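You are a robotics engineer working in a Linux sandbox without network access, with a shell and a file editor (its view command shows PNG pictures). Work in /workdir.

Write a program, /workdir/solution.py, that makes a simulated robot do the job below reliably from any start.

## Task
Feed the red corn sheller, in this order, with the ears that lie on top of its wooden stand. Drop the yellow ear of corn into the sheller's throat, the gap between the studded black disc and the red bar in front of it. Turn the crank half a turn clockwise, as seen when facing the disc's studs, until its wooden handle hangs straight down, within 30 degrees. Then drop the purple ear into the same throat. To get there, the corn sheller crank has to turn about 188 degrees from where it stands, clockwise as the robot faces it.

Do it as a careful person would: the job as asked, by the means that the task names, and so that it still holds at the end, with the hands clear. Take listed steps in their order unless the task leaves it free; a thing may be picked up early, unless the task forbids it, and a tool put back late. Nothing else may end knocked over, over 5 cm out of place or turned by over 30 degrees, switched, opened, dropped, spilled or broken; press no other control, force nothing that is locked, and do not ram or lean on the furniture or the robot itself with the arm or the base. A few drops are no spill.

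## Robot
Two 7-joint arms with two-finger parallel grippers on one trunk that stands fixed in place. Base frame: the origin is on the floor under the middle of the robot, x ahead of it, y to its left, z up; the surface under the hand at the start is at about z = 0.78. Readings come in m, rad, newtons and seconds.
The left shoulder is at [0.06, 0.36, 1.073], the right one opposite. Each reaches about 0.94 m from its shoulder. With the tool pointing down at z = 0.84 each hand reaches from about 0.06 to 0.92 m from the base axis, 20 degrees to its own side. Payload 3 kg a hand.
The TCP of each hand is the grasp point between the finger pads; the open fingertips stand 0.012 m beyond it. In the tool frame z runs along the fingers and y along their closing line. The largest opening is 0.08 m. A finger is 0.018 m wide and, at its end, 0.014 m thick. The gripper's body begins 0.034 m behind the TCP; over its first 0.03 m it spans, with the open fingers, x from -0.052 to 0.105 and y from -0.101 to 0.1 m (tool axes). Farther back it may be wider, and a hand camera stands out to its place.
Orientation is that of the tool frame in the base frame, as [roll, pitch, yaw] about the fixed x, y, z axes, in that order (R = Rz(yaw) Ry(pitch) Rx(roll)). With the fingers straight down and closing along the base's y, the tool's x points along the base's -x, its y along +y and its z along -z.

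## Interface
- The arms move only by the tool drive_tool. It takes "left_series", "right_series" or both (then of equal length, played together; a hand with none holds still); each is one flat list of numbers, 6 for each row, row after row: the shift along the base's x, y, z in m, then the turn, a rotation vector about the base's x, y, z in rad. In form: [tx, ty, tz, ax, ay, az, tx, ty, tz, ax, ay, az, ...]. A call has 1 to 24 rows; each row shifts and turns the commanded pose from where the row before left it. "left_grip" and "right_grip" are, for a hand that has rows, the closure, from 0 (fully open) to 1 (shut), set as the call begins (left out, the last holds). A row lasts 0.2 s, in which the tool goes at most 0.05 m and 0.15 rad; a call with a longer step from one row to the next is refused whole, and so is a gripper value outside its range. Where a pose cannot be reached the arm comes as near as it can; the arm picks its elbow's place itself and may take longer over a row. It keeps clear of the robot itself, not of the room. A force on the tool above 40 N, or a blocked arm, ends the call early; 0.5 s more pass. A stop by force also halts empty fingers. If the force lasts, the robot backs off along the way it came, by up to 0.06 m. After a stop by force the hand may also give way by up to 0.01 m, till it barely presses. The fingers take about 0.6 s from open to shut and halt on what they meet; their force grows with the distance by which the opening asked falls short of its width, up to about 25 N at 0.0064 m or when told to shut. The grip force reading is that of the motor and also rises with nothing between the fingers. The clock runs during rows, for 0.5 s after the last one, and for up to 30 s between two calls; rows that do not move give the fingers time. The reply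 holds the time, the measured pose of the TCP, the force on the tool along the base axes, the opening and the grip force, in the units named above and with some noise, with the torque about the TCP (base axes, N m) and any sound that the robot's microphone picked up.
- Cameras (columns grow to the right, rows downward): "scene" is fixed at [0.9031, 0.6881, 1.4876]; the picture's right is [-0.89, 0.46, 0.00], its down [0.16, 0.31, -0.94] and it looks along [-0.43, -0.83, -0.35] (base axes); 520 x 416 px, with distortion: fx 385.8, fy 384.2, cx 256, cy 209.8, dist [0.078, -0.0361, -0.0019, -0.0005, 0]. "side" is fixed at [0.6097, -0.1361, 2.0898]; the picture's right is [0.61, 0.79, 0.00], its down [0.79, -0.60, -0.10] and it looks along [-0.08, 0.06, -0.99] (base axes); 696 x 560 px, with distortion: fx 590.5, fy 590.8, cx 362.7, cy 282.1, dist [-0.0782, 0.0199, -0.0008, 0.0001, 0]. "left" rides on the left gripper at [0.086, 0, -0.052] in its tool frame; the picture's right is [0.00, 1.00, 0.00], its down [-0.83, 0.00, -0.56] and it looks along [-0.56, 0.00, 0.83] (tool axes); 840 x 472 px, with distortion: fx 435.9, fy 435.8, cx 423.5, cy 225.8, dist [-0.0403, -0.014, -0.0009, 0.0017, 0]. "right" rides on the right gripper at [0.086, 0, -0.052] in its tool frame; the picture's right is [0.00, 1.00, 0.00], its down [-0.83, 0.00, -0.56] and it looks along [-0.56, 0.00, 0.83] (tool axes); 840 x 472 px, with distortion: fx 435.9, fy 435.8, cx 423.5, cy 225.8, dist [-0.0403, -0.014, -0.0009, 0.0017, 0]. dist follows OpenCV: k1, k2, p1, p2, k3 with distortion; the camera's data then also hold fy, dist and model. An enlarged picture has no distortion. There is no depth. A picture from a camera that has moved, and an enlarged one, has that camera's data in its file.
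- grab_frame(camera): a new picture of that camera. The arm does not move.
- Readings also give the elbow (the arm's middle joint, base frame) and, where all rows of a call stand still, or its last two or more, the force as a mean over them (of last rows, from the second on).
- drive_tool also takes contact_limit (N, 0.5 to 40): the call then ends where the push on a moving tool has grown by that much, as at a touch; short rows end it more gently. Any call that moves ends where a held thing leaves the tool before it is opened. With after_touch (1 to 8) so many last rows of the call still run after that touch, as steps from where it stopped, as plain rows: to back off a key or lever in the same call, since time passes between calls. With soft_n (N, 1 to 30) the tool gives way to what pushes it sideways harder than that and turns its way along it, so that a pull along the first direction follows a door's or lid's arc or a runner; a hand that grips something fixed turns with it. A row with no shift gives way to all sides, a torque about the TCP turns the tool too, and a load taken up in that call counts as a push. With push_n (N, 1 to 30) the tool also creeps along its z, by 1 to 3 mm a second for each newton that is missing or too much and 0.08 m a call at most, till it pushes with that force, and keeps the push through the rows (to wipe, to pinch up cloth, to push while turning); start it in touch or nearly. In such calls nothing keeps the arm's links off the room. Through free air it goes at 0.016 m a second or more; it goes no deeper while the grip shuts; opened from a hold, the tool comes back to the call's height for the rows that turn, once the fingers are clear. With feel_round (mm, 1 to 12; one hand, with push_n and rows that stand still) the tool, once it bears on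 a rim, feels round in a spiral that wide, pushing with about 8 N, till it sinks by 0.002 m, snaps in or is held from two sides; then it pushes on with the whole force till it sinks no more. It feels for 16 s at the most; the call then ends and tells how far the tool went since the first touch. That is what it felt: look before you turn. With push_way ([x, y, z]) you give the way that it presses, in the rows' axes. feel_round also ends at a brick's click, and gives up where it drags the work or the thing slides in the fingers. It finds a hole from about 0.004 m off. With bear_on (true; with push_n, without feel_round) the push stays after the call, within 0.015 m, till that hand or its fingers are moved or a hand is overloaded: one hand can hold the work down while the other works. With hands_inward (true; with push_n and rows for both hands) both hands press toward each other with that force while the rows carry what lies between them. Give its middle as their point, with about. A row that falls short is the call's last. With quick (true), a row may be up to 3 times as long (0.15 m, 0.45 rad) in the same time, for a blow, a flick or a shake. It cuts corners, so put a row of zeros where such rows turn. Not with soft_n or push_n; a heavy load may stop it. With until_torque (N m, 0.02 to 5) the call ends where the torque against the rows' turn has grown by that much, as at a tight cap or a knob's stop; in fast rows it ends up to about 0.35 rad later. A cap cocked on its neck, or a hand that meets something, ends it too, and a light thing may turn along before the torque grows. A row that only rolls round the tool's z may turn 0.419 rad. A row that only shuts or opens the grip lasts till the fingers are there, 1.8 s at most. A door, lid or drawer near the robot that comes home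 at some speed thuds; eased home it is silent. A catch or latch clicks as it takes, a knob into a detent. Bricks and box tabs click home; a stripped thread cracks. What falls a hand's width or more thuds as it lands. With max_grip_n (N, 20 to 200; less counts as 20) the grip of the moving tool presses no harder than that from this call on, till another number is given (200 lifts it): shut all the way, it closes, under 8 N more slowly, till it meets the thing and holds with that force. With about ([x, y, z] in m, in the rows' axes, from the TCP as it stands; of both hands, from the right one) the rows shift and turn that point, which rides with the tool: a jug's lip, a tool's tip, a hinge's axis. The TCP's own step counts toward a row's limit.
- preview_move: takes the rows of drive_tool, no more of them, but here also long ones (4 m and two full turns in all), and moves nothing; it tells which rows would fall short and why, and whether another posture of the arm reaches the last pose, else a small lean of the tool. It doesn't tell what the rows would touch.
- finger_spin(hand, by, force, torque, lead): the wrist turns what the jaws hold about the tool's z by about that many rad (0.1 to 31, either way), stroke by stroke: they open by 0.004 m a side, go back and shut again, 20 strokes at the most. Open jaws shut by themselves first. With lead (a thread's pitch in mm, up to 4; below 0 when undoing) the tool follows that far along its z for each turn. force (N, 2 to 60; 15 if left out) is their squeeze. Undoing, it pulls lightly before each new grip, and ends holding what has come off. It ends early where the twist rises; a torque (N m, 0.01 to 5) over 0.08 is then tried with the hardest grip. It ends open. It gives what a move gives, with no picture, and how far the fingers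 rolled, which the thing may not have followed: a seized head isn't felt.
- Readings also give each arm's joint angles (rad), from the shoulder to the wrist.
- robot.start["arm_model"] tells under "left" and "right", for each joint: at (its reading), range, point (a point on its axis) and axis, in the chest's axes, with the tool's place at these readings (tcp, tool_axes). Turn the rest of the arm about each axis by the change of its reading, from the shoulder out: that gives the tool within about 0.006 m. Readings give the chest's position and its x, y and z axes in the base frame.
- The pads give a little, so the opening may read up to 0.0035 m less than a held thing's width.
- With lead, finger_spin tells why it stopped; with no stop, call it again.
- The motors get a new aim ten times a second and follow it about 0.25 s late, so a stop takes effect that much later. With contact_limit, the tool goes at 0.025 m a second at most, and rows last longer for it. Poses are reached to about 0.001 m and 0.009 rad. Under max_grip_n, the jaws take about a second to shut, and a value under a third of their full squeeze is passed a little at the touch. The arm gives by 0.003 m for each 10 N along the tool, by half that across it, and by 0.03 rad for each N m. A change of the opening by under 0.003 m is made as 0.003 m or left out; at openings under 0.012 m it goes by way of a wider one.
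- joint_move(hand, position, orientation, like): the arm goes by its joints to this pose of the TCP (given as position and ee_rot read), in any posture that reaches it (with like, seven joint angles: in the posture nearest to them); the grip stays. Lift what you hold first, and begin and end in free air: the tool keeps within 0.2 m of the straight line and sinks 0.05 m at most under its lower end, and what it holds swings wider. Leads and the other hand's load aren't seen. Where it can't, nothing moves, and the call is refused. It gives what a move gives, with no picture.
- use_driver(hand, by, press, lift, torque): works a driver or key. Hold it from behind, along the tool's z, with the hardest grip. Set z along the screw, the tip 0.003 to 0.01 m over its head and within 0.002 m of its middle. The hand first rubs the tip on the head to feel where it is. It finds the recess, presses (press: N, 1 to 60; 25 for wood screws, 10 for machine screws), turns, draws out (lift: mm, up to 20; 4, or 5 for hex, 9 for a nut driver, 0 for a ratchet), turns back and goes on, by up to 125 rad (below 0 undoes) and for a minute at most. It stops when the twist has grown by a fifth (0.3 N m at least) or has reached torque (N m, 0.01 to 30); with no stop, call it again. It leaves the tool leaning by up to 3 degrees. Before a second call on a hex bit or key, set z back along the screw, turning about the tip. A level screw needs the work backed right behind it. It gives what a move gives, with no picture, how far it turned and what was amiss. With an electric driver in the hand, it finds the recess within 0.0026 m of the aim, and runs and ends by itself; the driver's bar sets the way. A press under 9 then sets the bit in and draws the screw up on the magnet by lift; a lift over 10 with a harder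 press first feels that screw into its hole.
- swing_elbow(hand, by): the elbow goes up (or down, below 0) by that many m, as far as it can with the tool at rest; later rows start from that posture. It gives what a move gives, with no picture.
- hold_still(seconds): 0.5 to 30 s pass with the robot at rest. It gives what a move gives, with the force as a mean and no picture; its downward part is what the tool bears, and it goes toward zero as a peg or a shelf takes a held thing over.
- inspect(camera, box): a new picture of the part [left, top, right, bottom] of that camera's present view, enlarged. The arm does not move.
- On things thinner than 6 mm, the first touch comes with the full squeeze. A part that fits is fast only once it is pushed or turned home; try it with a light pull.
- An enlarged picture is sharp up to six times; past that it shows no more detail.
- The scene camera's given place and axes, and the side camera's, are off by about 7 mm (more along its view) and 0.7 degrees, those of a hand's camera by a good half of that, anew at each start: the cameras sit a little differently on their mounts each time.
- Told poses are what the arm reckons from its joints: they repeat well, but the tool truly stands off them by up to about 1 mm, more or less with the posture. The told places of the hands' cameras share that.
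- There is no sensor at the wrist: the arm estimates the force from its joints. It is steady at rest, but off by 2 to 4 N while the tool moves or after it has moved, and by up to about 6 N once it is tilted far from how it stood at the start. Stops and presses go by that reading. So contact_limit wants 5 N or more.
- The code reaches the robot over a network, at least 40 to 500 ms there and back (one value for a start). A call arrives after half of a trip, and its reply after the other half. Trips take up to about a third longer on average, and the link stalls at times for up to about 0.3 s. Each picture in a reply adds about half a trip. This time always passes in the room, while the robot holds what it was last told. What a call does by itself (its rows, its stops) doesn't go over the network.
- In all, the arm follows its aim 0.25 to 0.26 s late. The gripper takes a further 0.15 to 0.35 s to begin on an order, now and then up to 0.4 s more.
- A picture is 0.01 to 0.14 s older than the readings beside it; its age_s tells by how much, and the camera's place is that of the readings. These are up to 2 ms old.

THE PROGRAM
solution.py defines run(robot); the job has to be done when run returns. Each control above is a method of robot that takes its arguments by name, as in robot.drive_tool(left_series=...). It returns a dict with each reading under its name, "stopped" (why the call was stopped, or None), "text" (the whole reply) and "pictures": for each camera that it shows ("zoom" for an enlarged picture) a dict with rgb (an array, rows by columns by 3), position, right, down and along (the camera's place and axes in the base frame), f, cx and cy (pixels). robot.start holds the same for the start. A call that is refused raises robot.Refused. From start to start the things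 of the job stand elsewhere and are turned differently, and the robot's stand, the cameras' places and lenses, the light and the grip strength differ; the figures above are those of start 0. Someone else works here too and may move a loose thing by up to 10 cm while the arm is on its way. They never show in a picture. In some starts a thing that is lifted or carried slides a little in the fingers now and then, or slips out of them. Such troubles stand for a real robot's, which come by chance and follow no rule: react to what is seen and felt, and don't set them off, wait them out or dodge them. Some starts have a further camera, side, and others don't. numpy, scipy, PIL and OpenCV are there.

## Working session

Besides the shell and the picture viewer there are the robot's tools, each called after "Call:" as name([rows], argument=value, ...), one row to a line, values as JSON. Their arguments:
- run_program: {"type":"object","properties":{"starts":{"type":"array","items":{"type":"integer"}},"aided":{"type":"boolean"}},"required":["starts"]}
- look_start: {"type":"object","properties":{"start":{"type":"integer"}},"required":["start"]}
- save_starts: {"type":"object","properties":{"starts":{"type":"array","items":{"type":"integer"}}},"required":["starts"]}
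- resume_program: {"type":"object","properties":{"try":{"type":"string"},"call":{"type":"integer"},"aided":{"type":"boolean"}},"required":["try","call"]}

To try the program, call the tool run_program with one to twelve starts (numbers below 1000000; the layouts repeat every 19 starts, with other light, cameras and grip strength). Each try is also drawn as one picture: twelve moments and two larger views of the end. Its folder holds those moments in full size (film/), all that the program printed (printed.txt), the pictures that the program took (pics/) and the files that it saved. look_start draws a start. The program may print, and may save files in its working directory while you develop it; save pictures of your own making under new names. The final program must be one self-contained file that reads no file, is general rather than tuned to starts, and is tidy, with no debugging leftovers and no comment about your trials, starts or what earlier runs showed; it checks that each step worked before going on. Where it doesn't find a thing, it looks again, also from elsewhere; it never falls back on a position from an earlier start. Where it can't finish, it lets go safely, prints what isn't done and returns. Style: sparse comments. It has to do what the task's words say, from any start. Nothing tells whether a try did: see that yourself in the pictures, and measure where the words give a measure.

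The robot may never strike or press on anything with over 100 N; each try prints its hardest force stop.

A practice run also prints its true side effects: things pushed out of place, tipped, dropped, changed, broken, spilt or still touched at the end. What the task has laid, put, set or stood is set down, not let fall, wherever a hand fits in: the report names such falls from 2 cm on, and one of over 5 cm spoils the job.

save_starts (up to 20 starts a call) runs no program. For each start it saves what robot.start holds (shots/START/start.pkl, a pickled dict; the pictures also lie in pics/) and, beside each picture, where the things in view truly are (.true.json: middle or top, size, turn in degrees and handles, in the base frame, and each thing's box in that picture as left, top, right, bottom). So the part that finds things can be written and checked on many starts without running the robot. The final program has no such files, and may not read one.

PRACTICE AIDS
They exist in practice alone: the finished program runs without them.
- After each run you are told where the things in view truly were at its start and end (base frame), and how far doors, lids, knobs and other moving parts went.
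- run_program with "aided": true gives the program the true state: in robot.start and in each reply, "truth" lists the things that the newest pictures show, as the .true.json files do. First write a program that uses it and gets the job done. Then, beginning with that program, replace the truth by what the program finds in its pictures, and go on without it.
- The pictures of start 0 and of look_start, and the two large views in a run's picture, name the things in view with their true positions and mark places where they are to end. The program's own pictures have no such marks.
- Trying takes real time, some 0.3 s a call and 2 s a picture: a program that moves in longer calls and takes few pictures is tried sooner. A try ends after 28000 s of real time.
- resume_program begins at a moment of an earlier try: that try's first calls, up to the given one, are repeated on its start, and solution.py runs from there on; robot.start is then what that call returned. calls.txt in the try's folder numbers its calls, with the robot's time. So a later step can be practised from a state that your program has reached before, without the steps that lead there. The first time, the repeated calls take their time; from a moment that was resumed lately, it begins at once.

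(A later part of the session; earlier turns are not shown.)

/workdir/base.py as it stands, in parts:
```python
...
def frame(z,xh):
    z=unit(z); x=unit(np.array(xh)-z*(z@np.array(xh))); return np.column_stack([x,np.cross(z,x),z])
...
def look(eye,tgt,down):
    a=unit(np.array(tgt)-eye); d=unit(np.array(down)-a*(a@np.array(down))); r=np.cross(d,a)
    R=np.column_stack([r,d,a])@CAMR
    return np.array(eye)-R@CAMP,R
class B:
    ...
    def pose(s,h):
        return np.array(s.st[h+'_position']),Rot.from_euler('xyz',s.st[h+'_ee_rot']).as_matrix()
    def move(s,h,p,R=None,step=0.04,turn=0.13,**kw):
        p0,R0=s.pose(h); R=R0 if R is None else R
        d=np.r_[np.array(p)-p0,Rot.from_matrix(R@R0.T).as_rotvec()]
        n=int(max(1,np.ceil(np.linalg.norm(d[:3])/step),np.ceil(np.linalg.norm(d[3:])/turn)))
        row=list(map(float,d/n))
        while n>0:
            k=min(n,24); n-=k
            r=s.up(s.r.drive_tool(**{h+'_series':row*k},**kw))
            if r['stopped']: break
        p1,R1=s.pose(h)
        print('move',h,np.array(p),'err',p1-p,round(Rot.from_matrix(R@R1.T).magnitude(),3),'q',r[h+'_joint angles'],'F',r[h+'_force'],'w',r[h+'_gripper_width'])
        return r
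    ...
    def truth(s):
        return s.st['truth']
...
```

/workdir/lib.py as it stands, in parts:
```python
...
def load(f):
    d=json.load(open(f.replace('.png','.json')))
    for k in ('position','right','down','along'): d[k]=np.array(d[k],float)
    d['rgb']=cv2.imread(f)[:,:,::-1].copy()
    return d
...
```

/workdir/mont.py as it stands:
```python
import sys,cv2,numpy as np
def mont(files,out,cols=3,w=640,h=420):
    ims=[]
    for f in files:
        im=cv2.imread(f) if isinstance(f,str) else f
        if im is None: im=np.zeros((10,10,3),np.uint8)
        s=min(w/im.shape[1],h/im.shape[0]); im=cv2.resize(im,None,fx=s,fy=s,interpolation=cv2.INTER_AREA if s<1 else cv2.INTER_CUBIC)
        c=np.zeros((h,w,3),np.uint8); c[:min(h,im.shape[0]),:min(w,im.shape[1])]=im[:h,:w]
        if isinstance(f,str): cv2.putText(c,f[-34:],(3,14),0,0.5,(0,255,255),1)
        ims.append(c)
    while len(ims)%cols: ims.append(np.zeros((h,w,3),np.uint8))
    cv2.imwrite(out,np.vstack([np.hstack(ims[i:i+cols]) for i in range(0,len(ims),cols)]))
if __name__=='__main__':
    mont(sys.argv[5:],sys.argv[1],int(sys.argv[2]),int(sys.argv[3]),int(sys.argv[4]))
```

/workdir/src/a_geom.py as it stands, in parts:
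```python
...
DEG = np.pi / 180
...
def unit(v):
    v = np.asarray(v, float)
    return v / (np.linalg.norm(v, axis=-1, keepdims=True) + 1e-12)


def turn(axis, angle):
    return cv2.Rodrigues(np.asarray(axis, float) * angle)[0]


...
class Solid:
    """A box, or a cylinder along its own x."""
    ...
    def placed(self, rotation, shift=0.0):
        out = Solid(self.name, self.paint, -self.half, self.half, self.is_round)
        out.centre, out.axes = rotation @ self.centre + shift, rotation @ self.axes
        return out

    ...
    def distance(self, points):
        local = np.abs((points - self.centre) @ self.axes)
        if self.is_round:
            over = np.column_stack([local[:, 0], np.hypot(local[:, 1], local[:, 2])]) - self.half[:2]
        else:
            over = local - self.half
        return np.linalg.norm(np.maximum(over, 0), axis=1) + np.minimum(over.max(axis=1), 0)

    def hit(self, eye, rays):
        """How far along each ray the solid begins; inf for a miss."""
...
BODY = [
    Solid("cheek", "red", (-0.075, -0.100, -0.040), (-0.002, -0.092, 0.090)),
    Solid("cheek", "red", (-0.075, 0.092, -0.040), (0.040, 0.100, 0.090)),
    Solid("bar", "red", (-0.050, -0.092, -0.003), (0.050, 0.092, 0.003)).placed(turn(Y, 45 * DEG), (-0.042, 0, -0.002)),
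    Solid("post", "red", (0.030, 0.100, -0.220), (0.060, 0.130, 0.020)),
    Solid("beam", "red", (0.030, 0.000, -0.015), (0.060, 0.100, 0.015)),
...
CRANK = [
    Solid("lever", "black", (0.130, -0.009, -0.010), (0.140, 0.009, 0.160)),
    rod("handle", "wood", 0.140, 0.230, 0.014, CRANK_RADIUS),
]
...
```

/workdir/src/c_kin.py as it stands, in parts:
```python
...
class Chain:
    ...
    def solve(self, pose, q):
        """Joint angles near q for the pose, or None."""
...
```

```bash
cd /workdir; cat > e.py <<'E'
def run(robot):
    b=B(robot); data=[]
    def snap(h,tag):
        r=robot.grab_frame(camera=h); p=r['pictures'][h]; data.append(dict(p,cam=h,tag=tag,truth=r['truth'],pose=b.pose(h) if h in('left','right') else None))
    for h,p in robot.start['pictures'].items(): data.append(dict(p,cam=h,tag='start',truth=robot.start['truth']))
    piv=np.array([t for t in b.truth() if 'pivot' in t][0]['pivot'])
    ears=[t for t in b.truth() if 'ear' in t['name']]
    p,R=look(piv+[-0.12,0.3,0.3],piv+[0.03,0,-0.02],[0,-1,0]); b.move('left',p,R); snap('left','sheller')
    p,R=look(np.array([0.38,0.25,1.38]),[0.5,0.15,0.78],[1,0,0]); b.move('left',p,R); snap('left','table')
    def ear(h,e,tag):
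        c=np.array(e['centre']); a=np.radians(e['yaw']); tip=np.array([np.cos(a),np.sin(a),0])
        sg=1 if tip@([-1,0.5,0] if h=='left' else [-1,-0.5,0])>0 else -1
        R=frame([0,0,-1],sg*tip)
        b.move(h,[c[0],c[1],1.2],R); snap(h,tag+'_high')
        if np.hypot(max(0,piv[0]-0.08-c[0]),max(0,c[1]-piv[1]-0.13))>0.15:
            b.move(h,c+[0,0,0.15]+0.045*R[:,0]); snap(h,tag); b.move(h,[c[0],c[1],1.2],R)
    ear('left',ears[1],'purple')
    b.move('left',[0.35,0.42,1.35],frame([0,0,-1],[-1,0,0]))
    p,R=look(np.array([0.38,-0.15,1.38]),[0.5,-0.05,0.78],[1,0,0]); b.move('right',p,R); snap('right','table')
    ear('right',ears[0],'yellow')
    p,R=look(piv+[-0.15,0,0.36],piv+[0.06,0,0.03],[1,0,0]); b.move('right',p,R); snap('right','sheller')
    p,R=look(piv+[0.0,-0.27,0.28],piv+[0.06,0,0.0],[0,1,0]); b.move('right',p,R); snap('right','sheller')
    th,phi,psi=np.radians([-8,35,15]); z=np.array([np.sin(psi),np.cos(psi)*np.sin(phi),-np.cos(psi)*np.cos(phi)])
    b.move('right',piv+[0.195,0.02,0.15]-0.13*z,frame(z,[1,0,0])); snap('right','sheller')
    b.move('right',piv+[0.18,-0.25,0.05],frame([0,1,-0.8],[1,0,0])); snap('right','sheller')
    print({t['name']:t for d in data for t in d['truth']})
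    pickle.dump(data,open('data.pkl','wb'))
E
cat base.py e.py > solution.py; sed -i "s/        print('move',h/        0 and print('move',h/" solution.py
```

```text
(no output)
```

Call:
run_program(starts=[1,2,3,5,7,8,11,14], aided=true)

```text
start 1: the program ran to its end; ended at 41 s after 25 calls; force stops 0; side effects: none; picture: runs/005_start1/film.png
truly, at the start (base frame, m): dried corn ear middle [0.369, 0.005, 0.799], turned -1.0 degrees; corn sheller's throat top [0.575, -0.08, 0.985], turned 0.0 degrees; corn sheller crank middle [0.641, -0.077, 1.022], turned to 172.0 degrees (shut 0.0, open 360.0); dried corn ear middle [0.455, 0.24, 0.799], turned 82.0 degrees
truly, at the end (base frame, m): dried corn ear middle [0.369, 0.005, 0.799], turned -1.0 degrees; corn sheller's throat top [0.575, -0.08, 0.985], turned 0.0 degrees; corn sheller crank middle [0.641, -0.077, 1.022], turned to 172.0 degrees (shut 0.0, open 360.0); dried corn ear middle [0.455, 0.24, 0.799], turned 82.0 degrees; kernel bowl middle [0.585, -0.085, 0.818], turned -90.0 degrees
truly, parts that move: corn sheller crank turns from 0 (shut) to 360 (open) degrees: 172 at the start, 172 to 172 on the way, 172 at the end
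{'dried corn ear': {'name': 'dried corn ear', 'centre': [0.455, 0.24, 0.799], 'size': [0.15, 0.041, 0.041], 'yaw': 82.0, 'tilt': 1, 'foot_top_z': [0.777, 0.821]}, "corn sheller's throat": {'name': "corn sheller's throat", 'top': [0.575, -0.08, 0.985], 'size': [0.07, 0.176], 'yaw': 0.0}, 'corn sheller crank': {'name': 'corn sheller crank', 'centre': [0.641, -0.077, 1.022], 'handles': [[0.785, -0.059, 1.149]], 'moves': 'turns', 'axis': [1.0, 0.0, 0.0], 'pivot': [0.6, -0.08, 1.0], 'now': 172.0, 'shut_open': [0.0, 360.0]}, 'kernel bowl': {'name': 'kernel bowl', 'centre': [0.585, -0.085, 0.818], 'size': [0.19, 0.185, 0.077], 'yaw': -90.0, 'tilt': 0, 'foot_top_z': [0.78, 0.857]}}

start 2: the program ran to its end; ended at 40 s after 25 calls; force stops 0; side effects: none; picture: runs/005_start2/film.png
truly, at the start (base frame, m): dried corn ear middle [0.333, -0.041, 0.799], turned -90.0 degrees; corn sheller's throat top [0.575, -0.13, 0.985], turned 0.0 degrees; corn sheller crank middle [0.641, -0.127, 1.022], turned to 172.0 degrees (shut 0.0, open 360.0); dried corn ear middle [0.436, 0.253, 0.799], turned 145.0 degrees
truly, at the end (base frame, m): dried corn ear middle [0.333, -0.041, 0.799], turned -90.0 degrees; corn sheller's throat top [0.575, -0.13, 0.985], turned 0.0 degrees; corn sheller crank middle [0.641, -0.127, 1.022], turned to 172.0 degrees (shut 0.0, open 360.0); dried corn ear middle [0.436, 0.253, 0.799], turned 145.0 degrees; kernel bowl middle [0.585, -0.135, 0.818], turned -90.0 degrees
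truly, parts that move: corn sheller crank turns from 0 (shut) to 360 (open) degrees: 172 at the start, 172 to 172 on the way, 172 at the end
{'dried corn ear': {'name': 'dried corn ear', 'centre': [0.436, 0.253, 0.799], 'size': [0.15, 0.041, 0.041], 'yaw': 145.0, 'tilt': 1, 'foot_top_z': [0.777, 0.821]}, "corn sheller's throat": {'name': "corn sheller's throat", 'top': [0.575, -0.13, 0.985], 'size': [0.07, 0.176], 'yaw': 0.0}, 'corn sheller crank': {'name': 'corn sheller crank', 'centre': [0.641, -0.127, 1.022], 'handles': [[0.786, -0.109, 1.149]], 'moves': 'turns', 'axis': [1.0, 0.0, 0.0], 'pivot': [0.6, -0.13, 1.0], 'now': 172.0, 'shut_open': [0.0, 360.0]}, 'kernel bowl': {'name': 'kernel bowl', 'centre': [0.585, -0.135, 0.818], 'size': [0.19, 0.185, 0.077], 'yaw': -90.0, 'tilt': 0, 'foot_top_z': [0.78, 0.857]}}

start 3: the program ran to its end; ended at 33 s after 22 calls; force stops 0; side effects: none; picture: runs/005_start3/film.png
truly, at the start (base frame, m): dried corn ear middle [0.338, -0.092, 0.799], turned -95.0 degrees; corn sheller's throat top [0.575, -0.13, 0.985], turned 0.0 degrees; corn sheller crank middle [0.641, -0.127, 1.022], turned to 172.0 degrees (shut 0.0, open 360.0); dried corn ear middle [0.429, 0.11, 0.799], turned 174.0 degrees
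truly, at the end (base frame, m): dried corn ear middle [0.338, -0.092, 0.799], turned -95.0 degrees; corn sheller's throat top [0.575, -0.13, 0.985], turned 0.0 degrees; corn sheller crank middle [0.641, -0.127, 1.022], turned to 172.0 degrees (shut 0.0, open 360.0); dried corn ear middle [0.429, 0.11, 0.799], turned 174.0 degrees; kernel bowl middle [0.585, -0.135, 0.818], turned -90.0 degrees
truly, parts that move: corn sheller crank turns from 0 (shut) to 360 (open) degrees: 172 at the start, 172 to 172 on the way, 172 at the end
{'dried corn ear': {'name': 'dried corn ear', 'centre': [0.429, 0.11, 0.799], 'size': [0.15, 0.041, 0.041], 'yaw': 174.0, 'tilt': 1, 'foot_top_z': [0.777, 0.821]}, "corn sheller's throat": {'name': "corn sheller's throat", 'top': [0.575, -0.13, 0.985], 'size': [0.07, 0.176], 'yaw': 0.0}, 'corn sheller crank': {'name': 'corn sheller crank', 'centre': [0.641, -0.127, 1.022], 'handles': [[0.785, -0.109, 1.149]], 'moves': 'turns', 'axis': [1.0, 0.0, 0.0], 'pivot': [0.6, -0.13, 1.0], 'now': 172.0, 'shut_open': [0.0, 360.0]}, 'kernel bowl': {'name': 'kernel bowl', 'centre': [0.585, -0.135, 0.818], 'size': [0.19, 0.185, 0.077], 'yaw': -90.0, 'tilt': 0, 'foot_top_z': [0.78, 0.857]}}

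start 5: the program ran to its end; ended at 37 s after 25 calls; force stops 0; side effects: none; picture: runs/005_start5/film.png
truly, at the start (base frame, m): dried corn ear middle [0.335, -0.063, 0.799], turned -151.0 degrees; corn sheller's throat top [0.575, -0.13, 0.985], turned 0.0 degrees; corn sheller crank middle [0.641, -0.127, 1.022], turned to 172.0 degrees (shut 0.0, open 360.0); dried corn ear middle [0.397, 0.187, 0.799], turned -79.0 degrees
truly, at the end (base frame, m): dried corn ear middle [0.335, -0.063, 0.799], turned -151.0 degrees; corn sheller's throat top [0.575, -0.13, 0.985], turned 0.0 degrees; corn sheller crank middle [0.641, -0.127, 1.022], turned to 172.0 degrees (shut 0.0, open 360.0); dried corn ear middle [0.397, 0.187, 0.799], turned -79.0 degrees; kernel bowl middle [0.585, -0.135, 0.818], turned -90.0 degrees
truly, parts that move: corn sheller crank turns from 0 (shut) to 360 (open) degrees: 172 at the start, 172 to 172 on the way, 172 at the end
{'dried corn ear': {'name': 'dried corn ear', 'centre': [0.397, 0.187, 0.799], 'size': [0.15, 0.041, 0.041], 'yaw': -79.0, 'tilt': 1, 'foot_top_z': [0.777, 0.821]}, "corn sheller's throat": {'name': "corn sheller's throat", 'top': [0.575, -0.13, 0.985], 'size': [0.07, 0.176], 'yaw': 0.0}, 'corn sheller crank': {'name': 'corn sheller crank', 'centre': [0.641, -0.127, 1.022], 'handles': [[0.786, -0.109, 1.149]], 'moves': 'turns', 'axis': [1.0, 0.0, 0.0], 'pivot': [0.6, -0.13, 1.0], 'now': 172.0, 'shut_open': [0.0, 360.0]}, 'kernel bowl': {'name': 'kernel bowl', 'centre': [0.585, -0.135, 0.818], 'size': [0.19, 0.185, 0.077], 'yaw': -90.0, 'tilt': 0, 'foot_top_z': [0.78, 0.857]}}

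start 7: the program ran to its end; ended at 31 s after 19 calls; force stops 0; side effects: none; picture: runs/005_start7/film.png
truly, at the start (base frame, m): dried corn ear middle [0.402, -0.117, 0.799], turned 3.0 degrees; corn sheller's throat top [0.575, -0.18, 0.985], turned 0.0 degrees; corn sheller crank middle [0.641, -0.177, 1.022], turned to 172.0 degrees (shut 0.0, open 360.0); dried corn ear middle [0.461, 0.036, 0.799], turned -33.0 degrees
truly, at the end (base frame, m): dried corn ear middle [0.402, -0.117, 0.799], turned 3.0 degrees; corn sheller's throat top [0.575, -0.18, 0.985], turned 0.0 degrees; corn sheller crank middle [0.641, -0.177, 1.022], turned to 172.0 degrees (shut 0.0, open 360.0); dried corn ear middle [0.461, 0.036, 0.799], turned -33.0 degrees; kernel bowl middle [0.585, -0.185, 0.818], turned -90.0 degrees
truly, parts that move: corn sheller crank turns from 0 (shut) to 360 (open) degrees: 172 at the start, 172 to 172 on the way, 172 at the end
{'dried corn ear': {'name': 'dried corn ear', 'centre': [0.461, 0.036, 0.799], 'size': [0.15, 0.041, 0.041], 'yaw': -33.0, 'tilt': 1, 'foot_top_z': [0.777, 0.821]}, "corn sheller's throat": {'name': "corn sheller's throat", 'top': [0.575, -0.18, 0.985], 'size': [0.07, 0.176], 'yaw': 0.0}, 'corn sheller crank': {'name': 'corn sheller crank', 'centre': [0.641, -0.177, 1.022], 'handles': [[0.786, -0.159, 1.149]], 'moves': 'turns', 'axis': [1.0, 0.0, 0.0], 'pivot': [0.6, -0.18, 1.0], 'now': 172.0, 'shut_open': [0.0, 360.0]}, 'kernel bowl': {'name': 'kernel bowl', 'centre': [0.585, -0.185, 0.818], 'size': [0.19, 0.185, 0.077], 'yaw': -90.0, 'tilt': 0, 'foot_top_z': [0.78, 0.857]}}

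start 8: the program ran to its end; ended at 34 s after 22 calls; force stops 0; side effects: none; picture: runs/005_start8/film.png
truly, at the start (base frame, m): dried corn ear middle [0.311, -0.068, 0.799], turned 165.0 degrees; corn sheller's throat top [0.575, -0.13, 0.985], turned 0.0 degrees; corn sheller crank middle [0.641, -0.127, 1.022], turned to 172.0 degrees (shut 0.0, open 360.0); dried corn ear middle [0.462, 0.129, 0.799], turned -31.0 degrees
truly, at the end (base frame, m): dried corn ear middle [0.311, -0.068, 0.799], turned 165.0 degrees; corn sheller's throat top [0.575, -0.13, 0.985], turned 0.0 degrees; corn sheller crank middle [0.641, -0.127, 1.022], turned to 172.0 degrees (shut 0.0, open 360.0); dried corn ear middle [0.462, 0.129, 0.799], turned -31.0 degrees; kernel bowl middle [0.585, -0.135, 0.818], turned -90.0 degrees
truly, parts that move: corn sheller crank turns from 0 (shut) to 360 (open) degrees: 172 at the start, 172 to 172 on the way, 172 at the end
{'dried corn ear': {'name': 'dried corn ear', 'centre': [0.462, 0.129, 0.799], 'size': [0.15, 0.041, 0.041], 'yaw': -31.0, 'tilt': 1, 'foot_top_z': [0.777, 0.821]}, "corn sheller's throat": {'name': "corn sheller's throat", 'top': [0.575, -0.13, 0.985], 'size': [0.07, 0.176], 'yaw': 0.0}, 'corn sheller crank': {'name': 'corn sheller crank', 'centre': [0.641, -0.127, 1.022], 'handles': [[0.786, -0.109, 1.149]], 'moves': 'turns', 'axis': [1.0, 0.0, 0.0], 'pivot': [0.6, -0.13, 1.0], 'now': 172.0, 'shut_open': [0.0, 360.0]}, 'kernel bowl': {'name': 'kernel bowl', 'centre': [0.585, -0.135, 0.818], 'size': [0.19, 0.185, 0.077], 'yaw': -90.0, 'tilt': 0, 'foot_top_z': [0.78, 0.857]}}

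start 11: the program ran to its end; ended at 30 s after 19 calls; force stops 0; side effects: none; picture: runs/005_start11/film.png
truly, at the start (base frame, m): dried corn ear middle [0.459, -0.044, 0.799], turned 80.0 degrees; corn sheller's throat top [0.625, -0.13, 0.985], turned 0.0 degrees; corn sheller crank middle [0.691, -0.127, 1.022], turned to 172.0 degrees (shut 0.0, open 360.0); dried corn ear middle [0.509, 0.118, 0.799], turned 129.0 degrees
truly, at the end (base frame, m): dried corn ear middle [0.459, -0.044, 0.799], turned 80.0 degrees; corn sheller's throat top [0.625, -0.13, 0.985], turned 0.0 degrees; corn sheller crank middle [0.691, -0.127, 1.022], turned to 172.0 degrees (shut 0.0, open 360.0); dried corn ear middle [0.509, 0.118, 0.799], turned 129.0 degrees; kernel bowl middle [0.635, -0.135, 0.818], turned -90.0 degrees
truly, parts that move: corn sheller crank turns from 0 (shut) to 360 (open) degrees: 172 at the start, 172 to 172 on the way, 172 at the end
{'dried corn ear': {'name': 'dried corn ear', 'centre': [0.509, 0.118, 0.799], 'size': [0.15, 0.041, 0.041], 'yaw': 129.0, 'tilt': 1, 'foot_top_z': [0.777, 0.821]}, "corn sheller's throat": {'name': "corn sheller's throat", 'top': [0.625, -0.13, 0.985], 'size': [0.07, 0.176], 'yaw': 0.0}, 'corn sheller crank': {'name': 'corn sheller crank', 'centre': [0.691, -0.127, 1.022], 'handles': [[0.835, -0.109, 1.149]], 'moves': 'turns', 'axis': [1.0, 0.0, 0.0], 'pivot': [0.65, -0.13, 1.0], 'now': 172.0, 'shut_open': [0.0, 360.0]}, 'kernel bowl': {'name': 'kernel bowl', 'centre': [0.635, -0.135, 0.818], 'size': [0.19, 0.185, 0.077], 'yaw': -90.0, 'tilt': 0, 'foot_top_z': [0.78, 0.857]}}

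start 14: the program ran to its end; ended at 45 s after 25 calls; force stops 0; side effects: none; picture: runs/005_start14/film.png
truly, at the start (base frame, m): dried corn ear middle [0.312, 0.0, 0.799], turned -114.0 degrees; corn sheller's throat top [0.575, -0.08, 0.985], turned 0.0 degrees; corn sheller crank middle [0.641, -0.077, 1.022], turned to 172.0 degrees (shut 0.0, open 360.0); dried corn ear middle [0.409, 0.191, 0.799], turned -146.0 degrees
truly, at the end (base frame, m): dried corn ear middle [0.312, 0.0, 0.799], turned -114.0 degrees; corn sheller's throat top [0.575, -0.08, 0.985], turned 0.0 degrees; corn sheller crank middle [0.641, -0.077, 1.022], turned to 172.0 degrees (shut 0.0, open 360.0); dried corn ear middle [0.409, 0.191, 0.799], turned -146.0 degrees; kernel bowl middle [0.585, -0.085, 0.818], turned -90.0 degrees
truly, parts that move: corn sheller crank turns from 0 (shut) to 360 (open) degrees: 172 at the start, 172 to 172 on the way, 172 at the end
{'dried corn ear': {'name': 'dried corn ear', 'centre': [0.409, 0.191, 0.799], 'size': [0.15, 0.041, 0.041], 'yaw': -146.0, 'tilt': 1, 'foot_top_z': [0.777, 0.821]}, "corn sheller's throat": {'name': "corn sheller's throat", 'top': [0.575, -0.08, 0.985], 'size': [0.07, 0.176], 'yaw': 0.0}, 'corn sheller crank': {'name': 'corn sheller crank', 'centre': [0.641, -0.077, 1.022], 'handles': [[0.786, -0.059, 1.149]], 'moves': 'turns', 'axis': [1.0, 0.0, 0.0], 'pivot': [0.6, -0.08, 1.0], 'now': 172.0, 'shut_open': [0.0, 360.0]}, 'kernel bowl': {'name': 'kernel bowl', 'centre': [0.585, -0.085, 0.818], 'size': [0.19, 0.185, 0.077], 'yaw': -90.0, 'tilt': 0, 'foot_top_z': [0.78, 0.857]}}
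```

```bash
cd /workdir; cat > src/b_see.py <<'E'


# ---------------------------------------------------------------- pictures

class View:
    """One picture. Its mount is the camera's small offset and twist from its told place."""

    def __init__(self, camera, picture, mount):
        self.camera, self.mount = camera, mount
        self.rgb = np.asarray(picture["rgb"], np.float32)
        self.height, self.width = self.rgb.shape[:2]
        self.told_eye = np.array(picture["position"], float)
        self.told_axes = np.array([picture[k] for k in ("right", "down", "along")], float)
        self.focal = np.array([picture["f"], picture.get("fy") or picture["f"]], float)
        self.middle = np.array([picture["cx"], picture["cy"]], float)
        self.dist = np.zeros(5) if picture.get("dist") is None else np.array(picture["dist"], float)

    @property
    def eye(self):
        return self.told_eye + self.mount[:3] @ self.told_axes

    @property
    def axes(self):
        return turn(self.mount[3:], 1) @ self.told_axes

    def project(self, points):
        local = (points - self.eye) @ self.axes.T
        x, y = (local[:, :2] / np.maximum(local[:, 2:], 1e-3)).T
        k1, k2, p1, p2, k3 = self.dist
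        r2 = np.minimum(x * x + y * y, 1.5)
        gain = 1 + r2 * (k1 + r2 * (k2 + r2 * k3)) + 2 * np.clip(p1 * y + p2 * x, -0.02, 0.02)
        return np.column_stack([x * gain + p2 * r2, y * gain + p1 * r2]) * self.focal + self.middle

    def rays(self, pixels):
        flat = cv2.undistortPoints(((pixels - self.middle) / self.focal).reshape(-1, 1, 2), np.eye(3), self.dist)
        return unit(np.column_stack([flat[:, 0], np.ones(len(flat))]) @ self.axes)

    def on_level(self, pixels, z):
        rays = self.rays(pixels)
        return self.eye + rays * ((z - self.eye[2]) / np.minimum(rays[:, 2:], -1e-3))

    def holds(self, pixels, margin=2):
        u, v = pixels.T
        return (u >= margin) & (v >= margin) & (u < self.width - 1 - margin) & (v < self.height - 1 - margin)

    def shows(self, pixels, margin=2):
        """Inside the picture and clear of a hand camera's own open fingers."""
        seen = self.holds(pixels, margin)
        if self.camera in ("left", "right"):
            x, y = ((pixels - self.middle) / self.focal).T
            seen &= (y < 0.25) | (np.abs(x) < 0.3)
        return seen

    def first_hit(self, pixels, solids):
        """Index of the solid that each pixel shows (-1 for none), and its distance."""
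        rays, eye = self.rays(pixels), self.eye
        depth = np.array([s.hit(eye, rays) for s in solids])
        nearest = depth.min(axis=0)
        return np.where(np.isfinite(nearest), depth.argmin(axis=0), -1), nearest

    def colours(self, pixels):
        return sample(self.rgb, pixels)


def sample(image, pixels):
    u = np.clip(pixels[..., 0], 0, image.shape[1] - 1.001)
    v = np.clip(pixels[..., 1], 0, image.shape[0] - 1.001)
    i, j = v.astype(int), u.astype(int)
    a, b = ((w % 1).reshape(w.shape + (1,) * (image.ndim - 2)) for w in (v, u))
    return ((image[i, j] * (1 - b) + image[i, j + 1] * b) * (1 - a)
            + (image[i + 1, j] * (1 - b) + image[i + 1, j + 1] * b) * a)


def redness(rgb):
    return (rgb[..., 0] - rgb[..., 1]) / (rgb[..., 0] + rgb[..., 1] + 30)


# How much a colour looks like each paint, as against what lies behind it.
LIKENESS = {
    "red": lambda rgb: redness(rgb) / 0.25,
    "wood": lambda rgb: redness(rgb) / 0.1,
    "black": lambda rgb: -np.log(rgb[..., 0] + 10) / 0.7,
}


def outline(view, solids, spacing):
    """Visible points of the solids' outlines: which solid, where, and the outward direction in the picture."""
    owners, points, normals = [], [], []
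    for index, solid in enumerate(solids):
        corners = solid.corners()
        if ((corners - view.eye) @ view.axes[2]).min() < 0.03:
            continue
        pixels = view.project(corners)
        ring = cv2.convexHull(pixels.astype(np.float32), returnPoints=False).ravel()
        after = np.roll(ring, -1)
        sides = pixels[after] - pixels[ring]
        ends = np.concatenate([[0], np.cumsum(np.linalg.norm(sides, axis=1))])
        place = np.interp(np.arange(spacing / 2, ends[-1], spacing), ends, np.arange(len(ends)))
        k, part = place.astype(int), (place % 1)[:, None]
        owners.append(np.full(len(k), index))
        points.append(corners[ring[k]] * (1 - part) + corners[after[k]] * part)
        normals.append(unit(sides[k, ::-1] * (1, -1)))
    if not owners:
        return np.zeros(0, int), np.zeros((0, 3)), np.zeros((0, 2))
    owners, points, normals = np.concatenate(owners), np.vstack(points), np.vstack(normals)
    pixels = view.project(points)
    inner, _ = view.first_hit(pixels - 2.5 * normals, solids)
    outer, behind = view.first_hit(pixels + 2.5 * normals, solids)
    paints = np.array([s.paint for s in solids] + [""])
    keep = view.shows(pixels, 6) & (inner == owners) & (paints[outer] != paints[owners])
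    keep &= behind > np.linalg.norm(points - view.eye, axis=1) - 0.003
    return owners[keep], points[keep], normals[keep]


def find_edges(view, solids, reach, spacing=7):
    """Pairs outline points with the likeliest edge within reach (pixels) across the outline."""
    owners, points, normals = outline(view, solids, spacing)
    pixels = view.project(points)
    steps = np.arange(-reach - 3, reach + 4)
    strip = view.colours(pixels[:, None] + steps[:, None] * normals[:, None])
    like = np.zeros(strip.shape[:2])
    for index, solid in enumerate(solids):
        like[owners == index] = LIKENESS[solid.paint](strip[owners == index])
    contrast = np.clip(like[:, :-4] - like[:, 4:], 0, 1)
    slope = np.linalg.norm(strip[:, 3:-1] - strip[:, 1:-3], axis=2)
    best = (contrast * np.sqrt(slope))[:, 1:-1].argmax(axis=1) + 1
    row = np.arange(len(best))
    before, peak, after = (slope[row, best + k] for k in (-1, 0, 1))
    shift = steps[best + 2] + np.clip((after - before) / np.maximum(4 * peak - 2 * before - 2 * after, 1e-3), -1, 1)
    found = (contrast[row, best] > 0.35) & (peak > 10)
    return owners, points, normals, pixels + shift[:, None] * normals, found
E
cat > t3.py <<'E'
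exec(open('src/a_geom.py').read()+open('src/b_see.py').read())
import pickle,sys,glob
from mont import mont
np.set_printoptions(precision=4,suppress=True,linewidth=200)
def draw(v,sol,reach=5):
    im=v.rgb[:,:,::-1].astype(np.uint8).copy()
    o,P,n,e,f=find_edges(v,sol,reach,4)
    for p,q,g in zip(v.project(P),e,f):
        cv2.circle(im,tuple(np.round(p).astype(int)),1,(0,255,0) if g else (255,255,0),-1)
    return im
if __name__=='__main__':
  D=pickle.load(open('runs/005_start1/data.pkl','rb')); ims=[]
  piv=np.array([t for t in D[0]['truth'] if 'pivot' in t][0]['pivot'])
  sol=[s.placed(np.eye(3),piv) for s in BODY]+[s.placed(turn(X,-8*DEG),piv) for s in CRANK]
  for d in D:
    if d['tag'] in('sheller','table','yellow'): ims.append(draw(View(d['cam'],d,np.zeros(6)),sol))
  mont(ims,'v/z.png',2,840,472)
E
python3 t3.py
```

```text
(no output)
```

View /workdir/v/z.png

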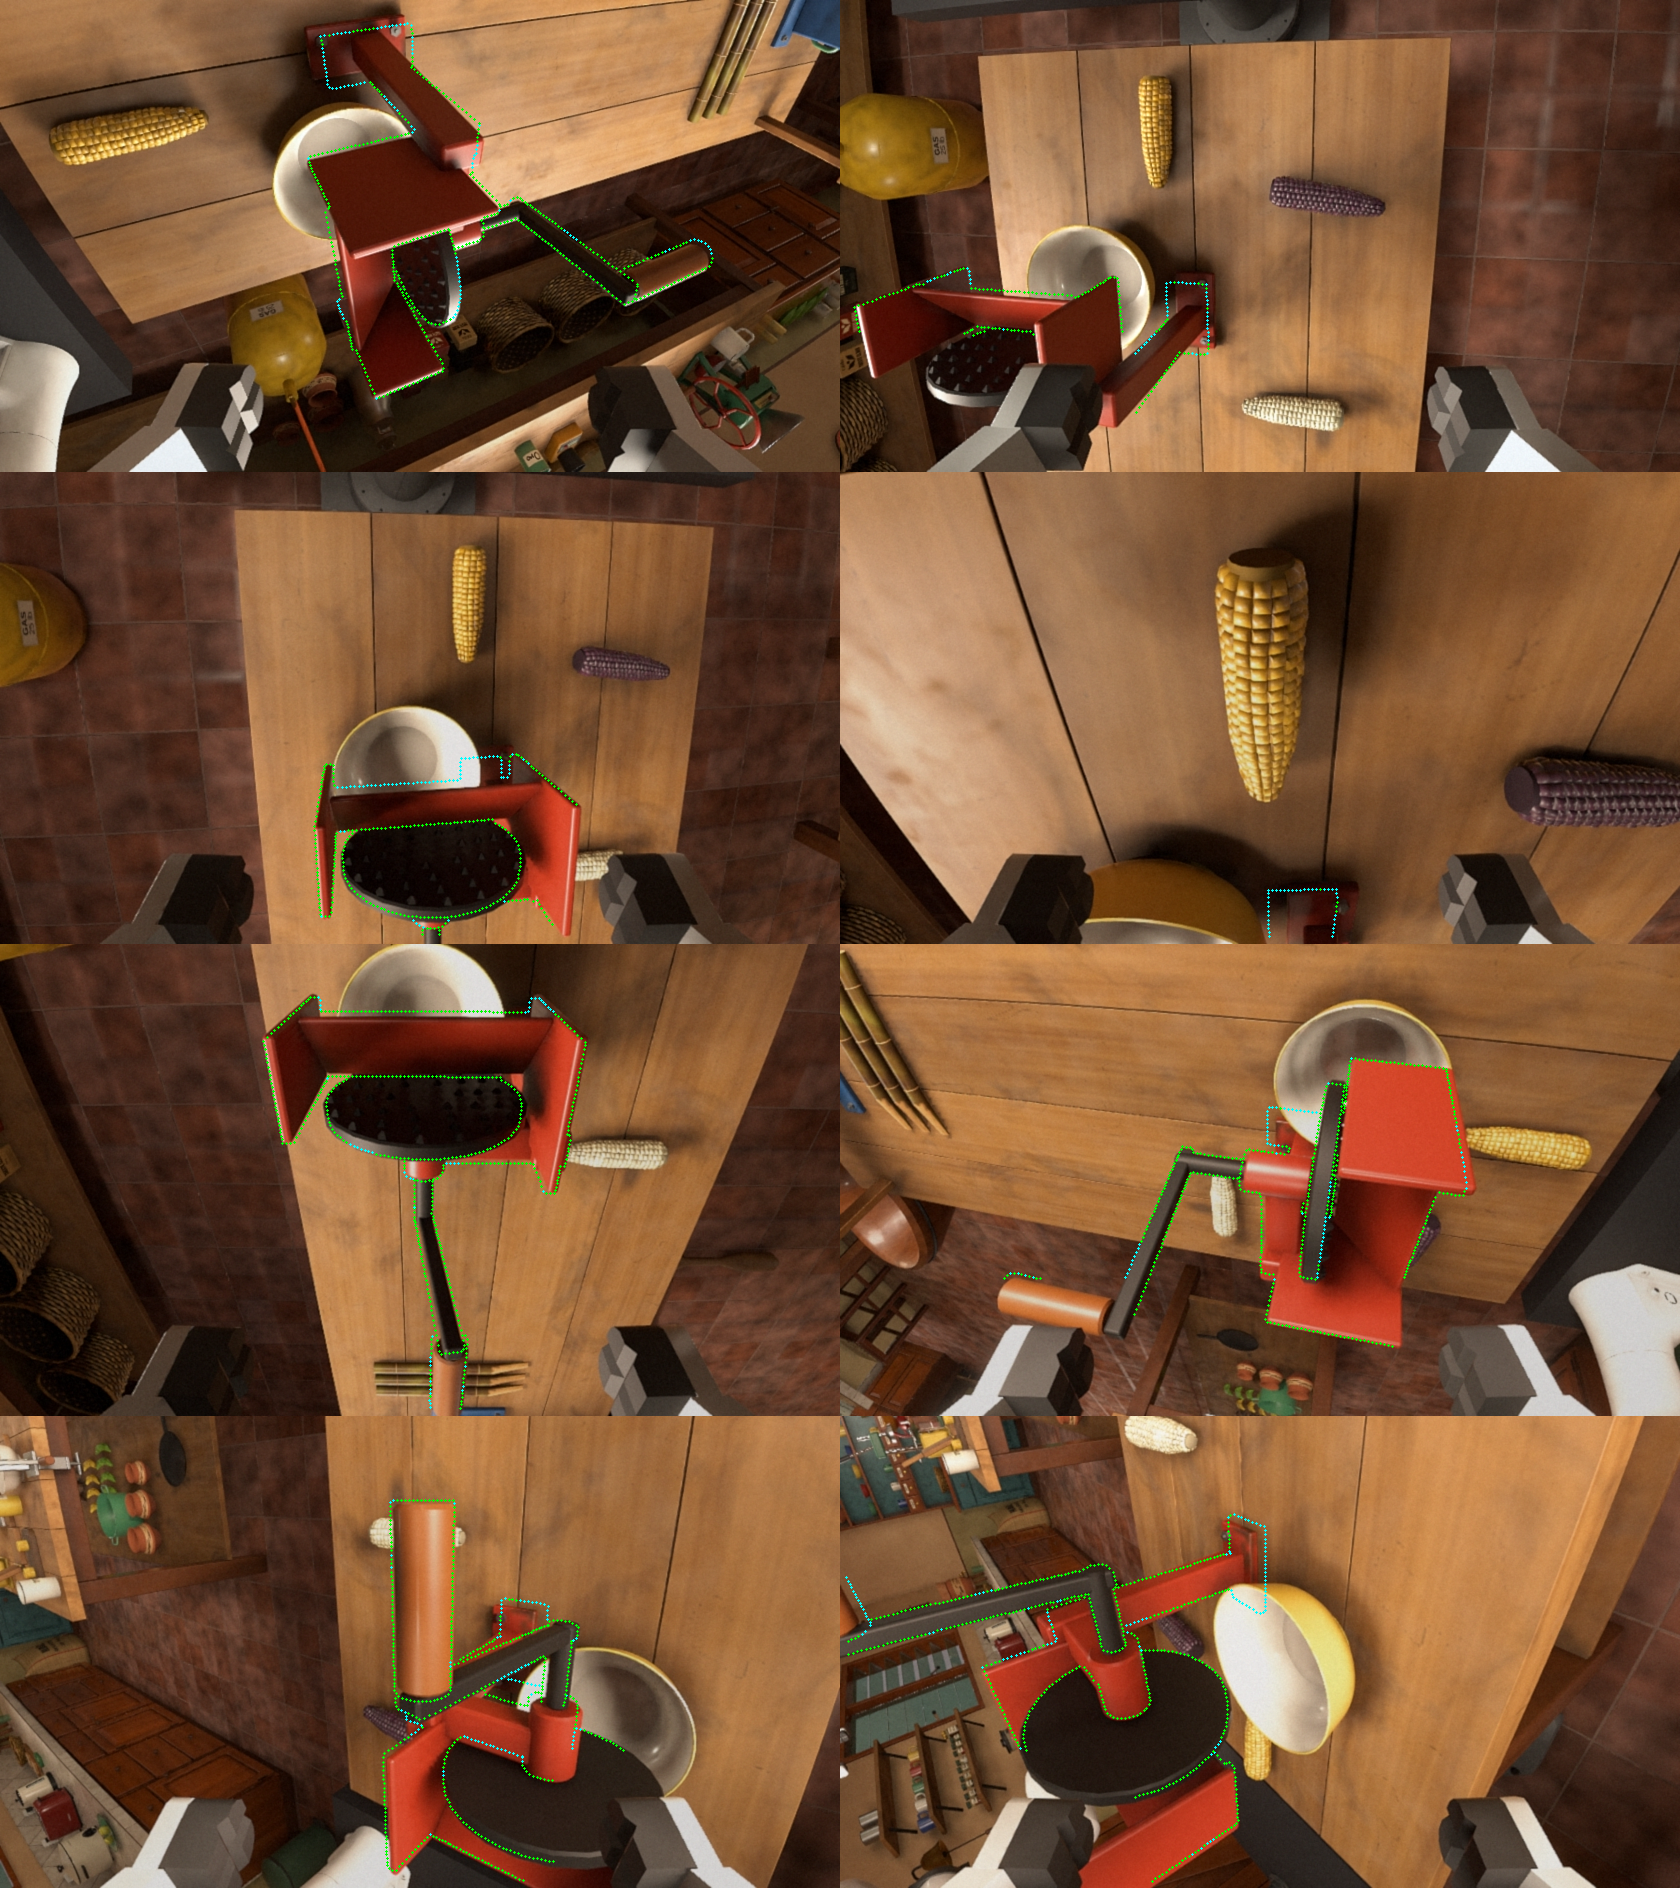

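```bash
cd /workdir; cat > t4.py <<'E'
from t3 import *
up=turn(Y,-np.pi/2)
S=BODY+CRANK
S[5]=Solid("foot", "red", (-0.025, 0.092, -0.220), (0.09, 0.155, -0.210))
S[2].centre=np.array([-0.037,0,0.0]); S[3].centre+=[-0.003,0.003,0]
runs=[]
for f in sorted(glob.glob('runs/005_*/data.pkl')):
    D=pickle.load(open(f,'rb')); piv=np.array([t for t in D[0]['truth'] if 'pivot' in t][0]['pivot'])
    M={'left':np.zeros(6),'right':np.zeros(6)}
    runs.append((piv,M,[View(d['cam'],d,M[d['cam']]) for d in D if d['cam'] in M and d['tag'] in ('start','sheller','table','yellow_high','purple_high')]))
NG=6*len(S)+1
def place(i,s,piv): return s.placed(turn(X,-8*DEG) if i>=len(BODY) else np.eye(3),piv)
def mod(i,g):
    s=S[i].placed(np.eye(3)); d=g[6*i:6*i+6]
    if s.is_round: s.centre=s.centre+[d[0],0,0]; s.half=s.half+[d[3],d[4],d[4]]
    else: s.centre=s.centre+d[:3]; s.half=s.half+d[3:]
    if i==2: s.axes=turn(Y,g[-1]*20)@s.axes
    return s
for it,reach in enumerate((10,8,6,4,3,3,3)):
    H=np.zeros((NG+12*len(runs),)*2); b=np.zeros(len(H)); tot=[]
    for k,(piv,M,V) in enumerate(runs):
        sol=[place(i,s,piv) for i,s in enumerate(S)]+[rod('bowl','',a,b_,r).placed(up,piv+[-0.015,-0.005,-0.22]) for a,b_,r in BOWL_PROFILE]
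        LIKENESS['']=lambda c:c[...,0]*0
        for v in V:
            o,P,n,e,f=find_edges(v,sol,reach); o,P,n,e=o[f],P[f],n[f],e[f]
            if len(o)<10: continue
            r=((v.project(P)-e)*n).sum(1); J=np.zeros((len(r),len(H)))
            for i in range(len(S)):
                m=o==i
                if not m.any(): continue
                L=(P[m]-sol[i].centre)@sol[i].axes/sol[i].half
                for j in list(range(6*i,6*i+6))+([NG-1] if i==2 else []):
                    g=np.zeros(NG); g[j]=1e-5; s=place(i,mod(i,g),piv)
                    J[m,j]=(((v.project((L*s.half)@s.axes.T+s.centre)-e[m])*n[m]).sum(1)-r[m])/1e-5
            for j in range(6):
                v.mount[j]+=1e-5; J[:,NG+12*k+6*(v.camera=='right')+j]=(((v.project(P)-e)*n).sum(1)-r)/1e-5; v.mount[j]-=1e-5
            w=1/(1+(r/(reach/4))**2)/9; H+=J.T@(J*w[:,None]); b-=J.T@(w*r); tot+=list(r)
        sg=np.array([.003]*3+[.005]*3)
        for c,h in enumerate(('left','right')):
            idx=NG+12*k+6*c+np.arange(6); H[idx,idx]+=1/sg**2; b[idx]-=M[h]/sg**2
    H[np.arange(NG),np.arange(NG)]+=1/0.0007**2
    x=np.linalg.solve(H,b); S=[mod(i,x[:NG]) for i in range(len(S))]
    for k,(piv,M,V) in enumerate(runs): M['left']+=x[NG+12*k:][:6]; M['right']+=x[NG+12*k+6:][:6]
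    print(it,len(tot),np.median(np.abs(tot)))
for s in S: print(s.name,s.centre-s.half,s.centre+s.half)
print(S[2].centre,S[2].half,Rotation.from_matrix(S[2].axes).as_rotvec()/DEG)
for piv,M,V in runs: print(M)
piv,M,V=runs[3]
mont([draw(v,[place(i,s,piv) for i,s in enumerate(S)],3) for v in [V[2],V[3]]+V[-4:]],'v/z.png',2,840,472)
pickle.dump([r[1] for r in runs],open('mounts.pkl','wb'))
E
time python3 t4.py
```

```text
0 16242 3.1911033216068754
1 17134 1.3487687781139601
2 17359 0.8779513397100364
3 17232 0.6821224085817595
4 16984 0.6107734555065506
5 16982 0.5967930718654066
6 16965 0.5879174016333905
cheek [-0.0771 -0.0986 -0.0396] [-0.0024 -0.0934  0.0876]
cheek [-0.0765  0.0929 -0.0382] [0.0396 0.0988 0.0888]
bar [-0.0899 -0.0921 -0.001 ] [0.0072 0.0916 0.0009]
post [ 0.0213  0.1088 -0.22  ] [0.0631 0.128  0.0212]
beam [ 0.0234  0.     -0.0133] [0.057  0.1002 0.013 ]
foot [-0.0282  0.0998 -0.2192] [ 0.0898  0.1591 -0.2104]
bearing [ 0.0199 -0.0198 -0.0198] [0.0741 0.0198 0.0198]
disc [ 0.    -0.086 -0.086] [0.0141 0.086  0.086 ]
shaft [ 0.0763 -0.0086 -0.0086] [0.1425 0.0086 0.0086]
lever [ 0.1291 -0.0062 -0.0116] [0.1416 0.0055 0.1614]
handle [ 0.1447 -0.0133  0.1367] [0.2282 0.0133 0.1633]
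[-0.0413 -0.0003 -0.0001] [0.0486 0.0918 0.001 ] [ 0.    46.202  0.   ]
{'left': array([ 0.0003, -0.0008, -0.0016,  0.0004,  0.0005,  0.0041]), 'right': array([-0.0009, -0.0016,  0.0057,  0.0022,  0.0005, -0.0039])}
{'left': array([ 0.0028,  0.0004,  0.0002, -0.0015, -0.0079,  0.003 ]), 'right': array([-0.004 , -0.0003,  0.0067, -0.0005, -0.0072, -0.0015])}
{'left': array([ 0.0001,  0.0007, -0.0054, -0.0033, -0.0041,  0.0012]), 'right': array([ 0.0053,  0.0022,  0.0049,  0.0026, -0.0052,  0.0027])}
{'left': array([-0.0017, -0.0005,  0.0025,  0.0022,  0.0091, -0.0014]), 'right': array([-0.0038,  0.0035,  0.0027, -0.    , -0.0134, -0.003 ])}
{'left': array([ 0.0021, -0.0021, -0.0026, -0.0012, -0.002 ,  0.0051]), 'right': array([-0.0017, -0.0026,  0.0045,  0.001 , -0.0089,  0.0014])}
{'left': array([ 0.0012, -0.0027,  0.0028, -0.0005,  0.0026,  0.0034]), 'right': array([-0.0024,  0.0043,  0.0023, -0.0059,  0.0038,  0.0007])}
{'left': array([-0.0015, -0.0005, -0.0089, -0.0052,  0.001 ,  0.0007]), 'right': array([-0.0036, -0.0004, -0.0045,  0.0028, -0.0022, -0.0015])}
{'left': array([-0.0021, -0.0024, -0.0021, -0.0092,  0.003 , -0.0058]), 'right': array([-0.0022,  0.0016, -0.0025,  0.0029, -0.0061,  0.0041])}
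real	0m7.308s
user	0m13.492s
sys	0m0.404s
```

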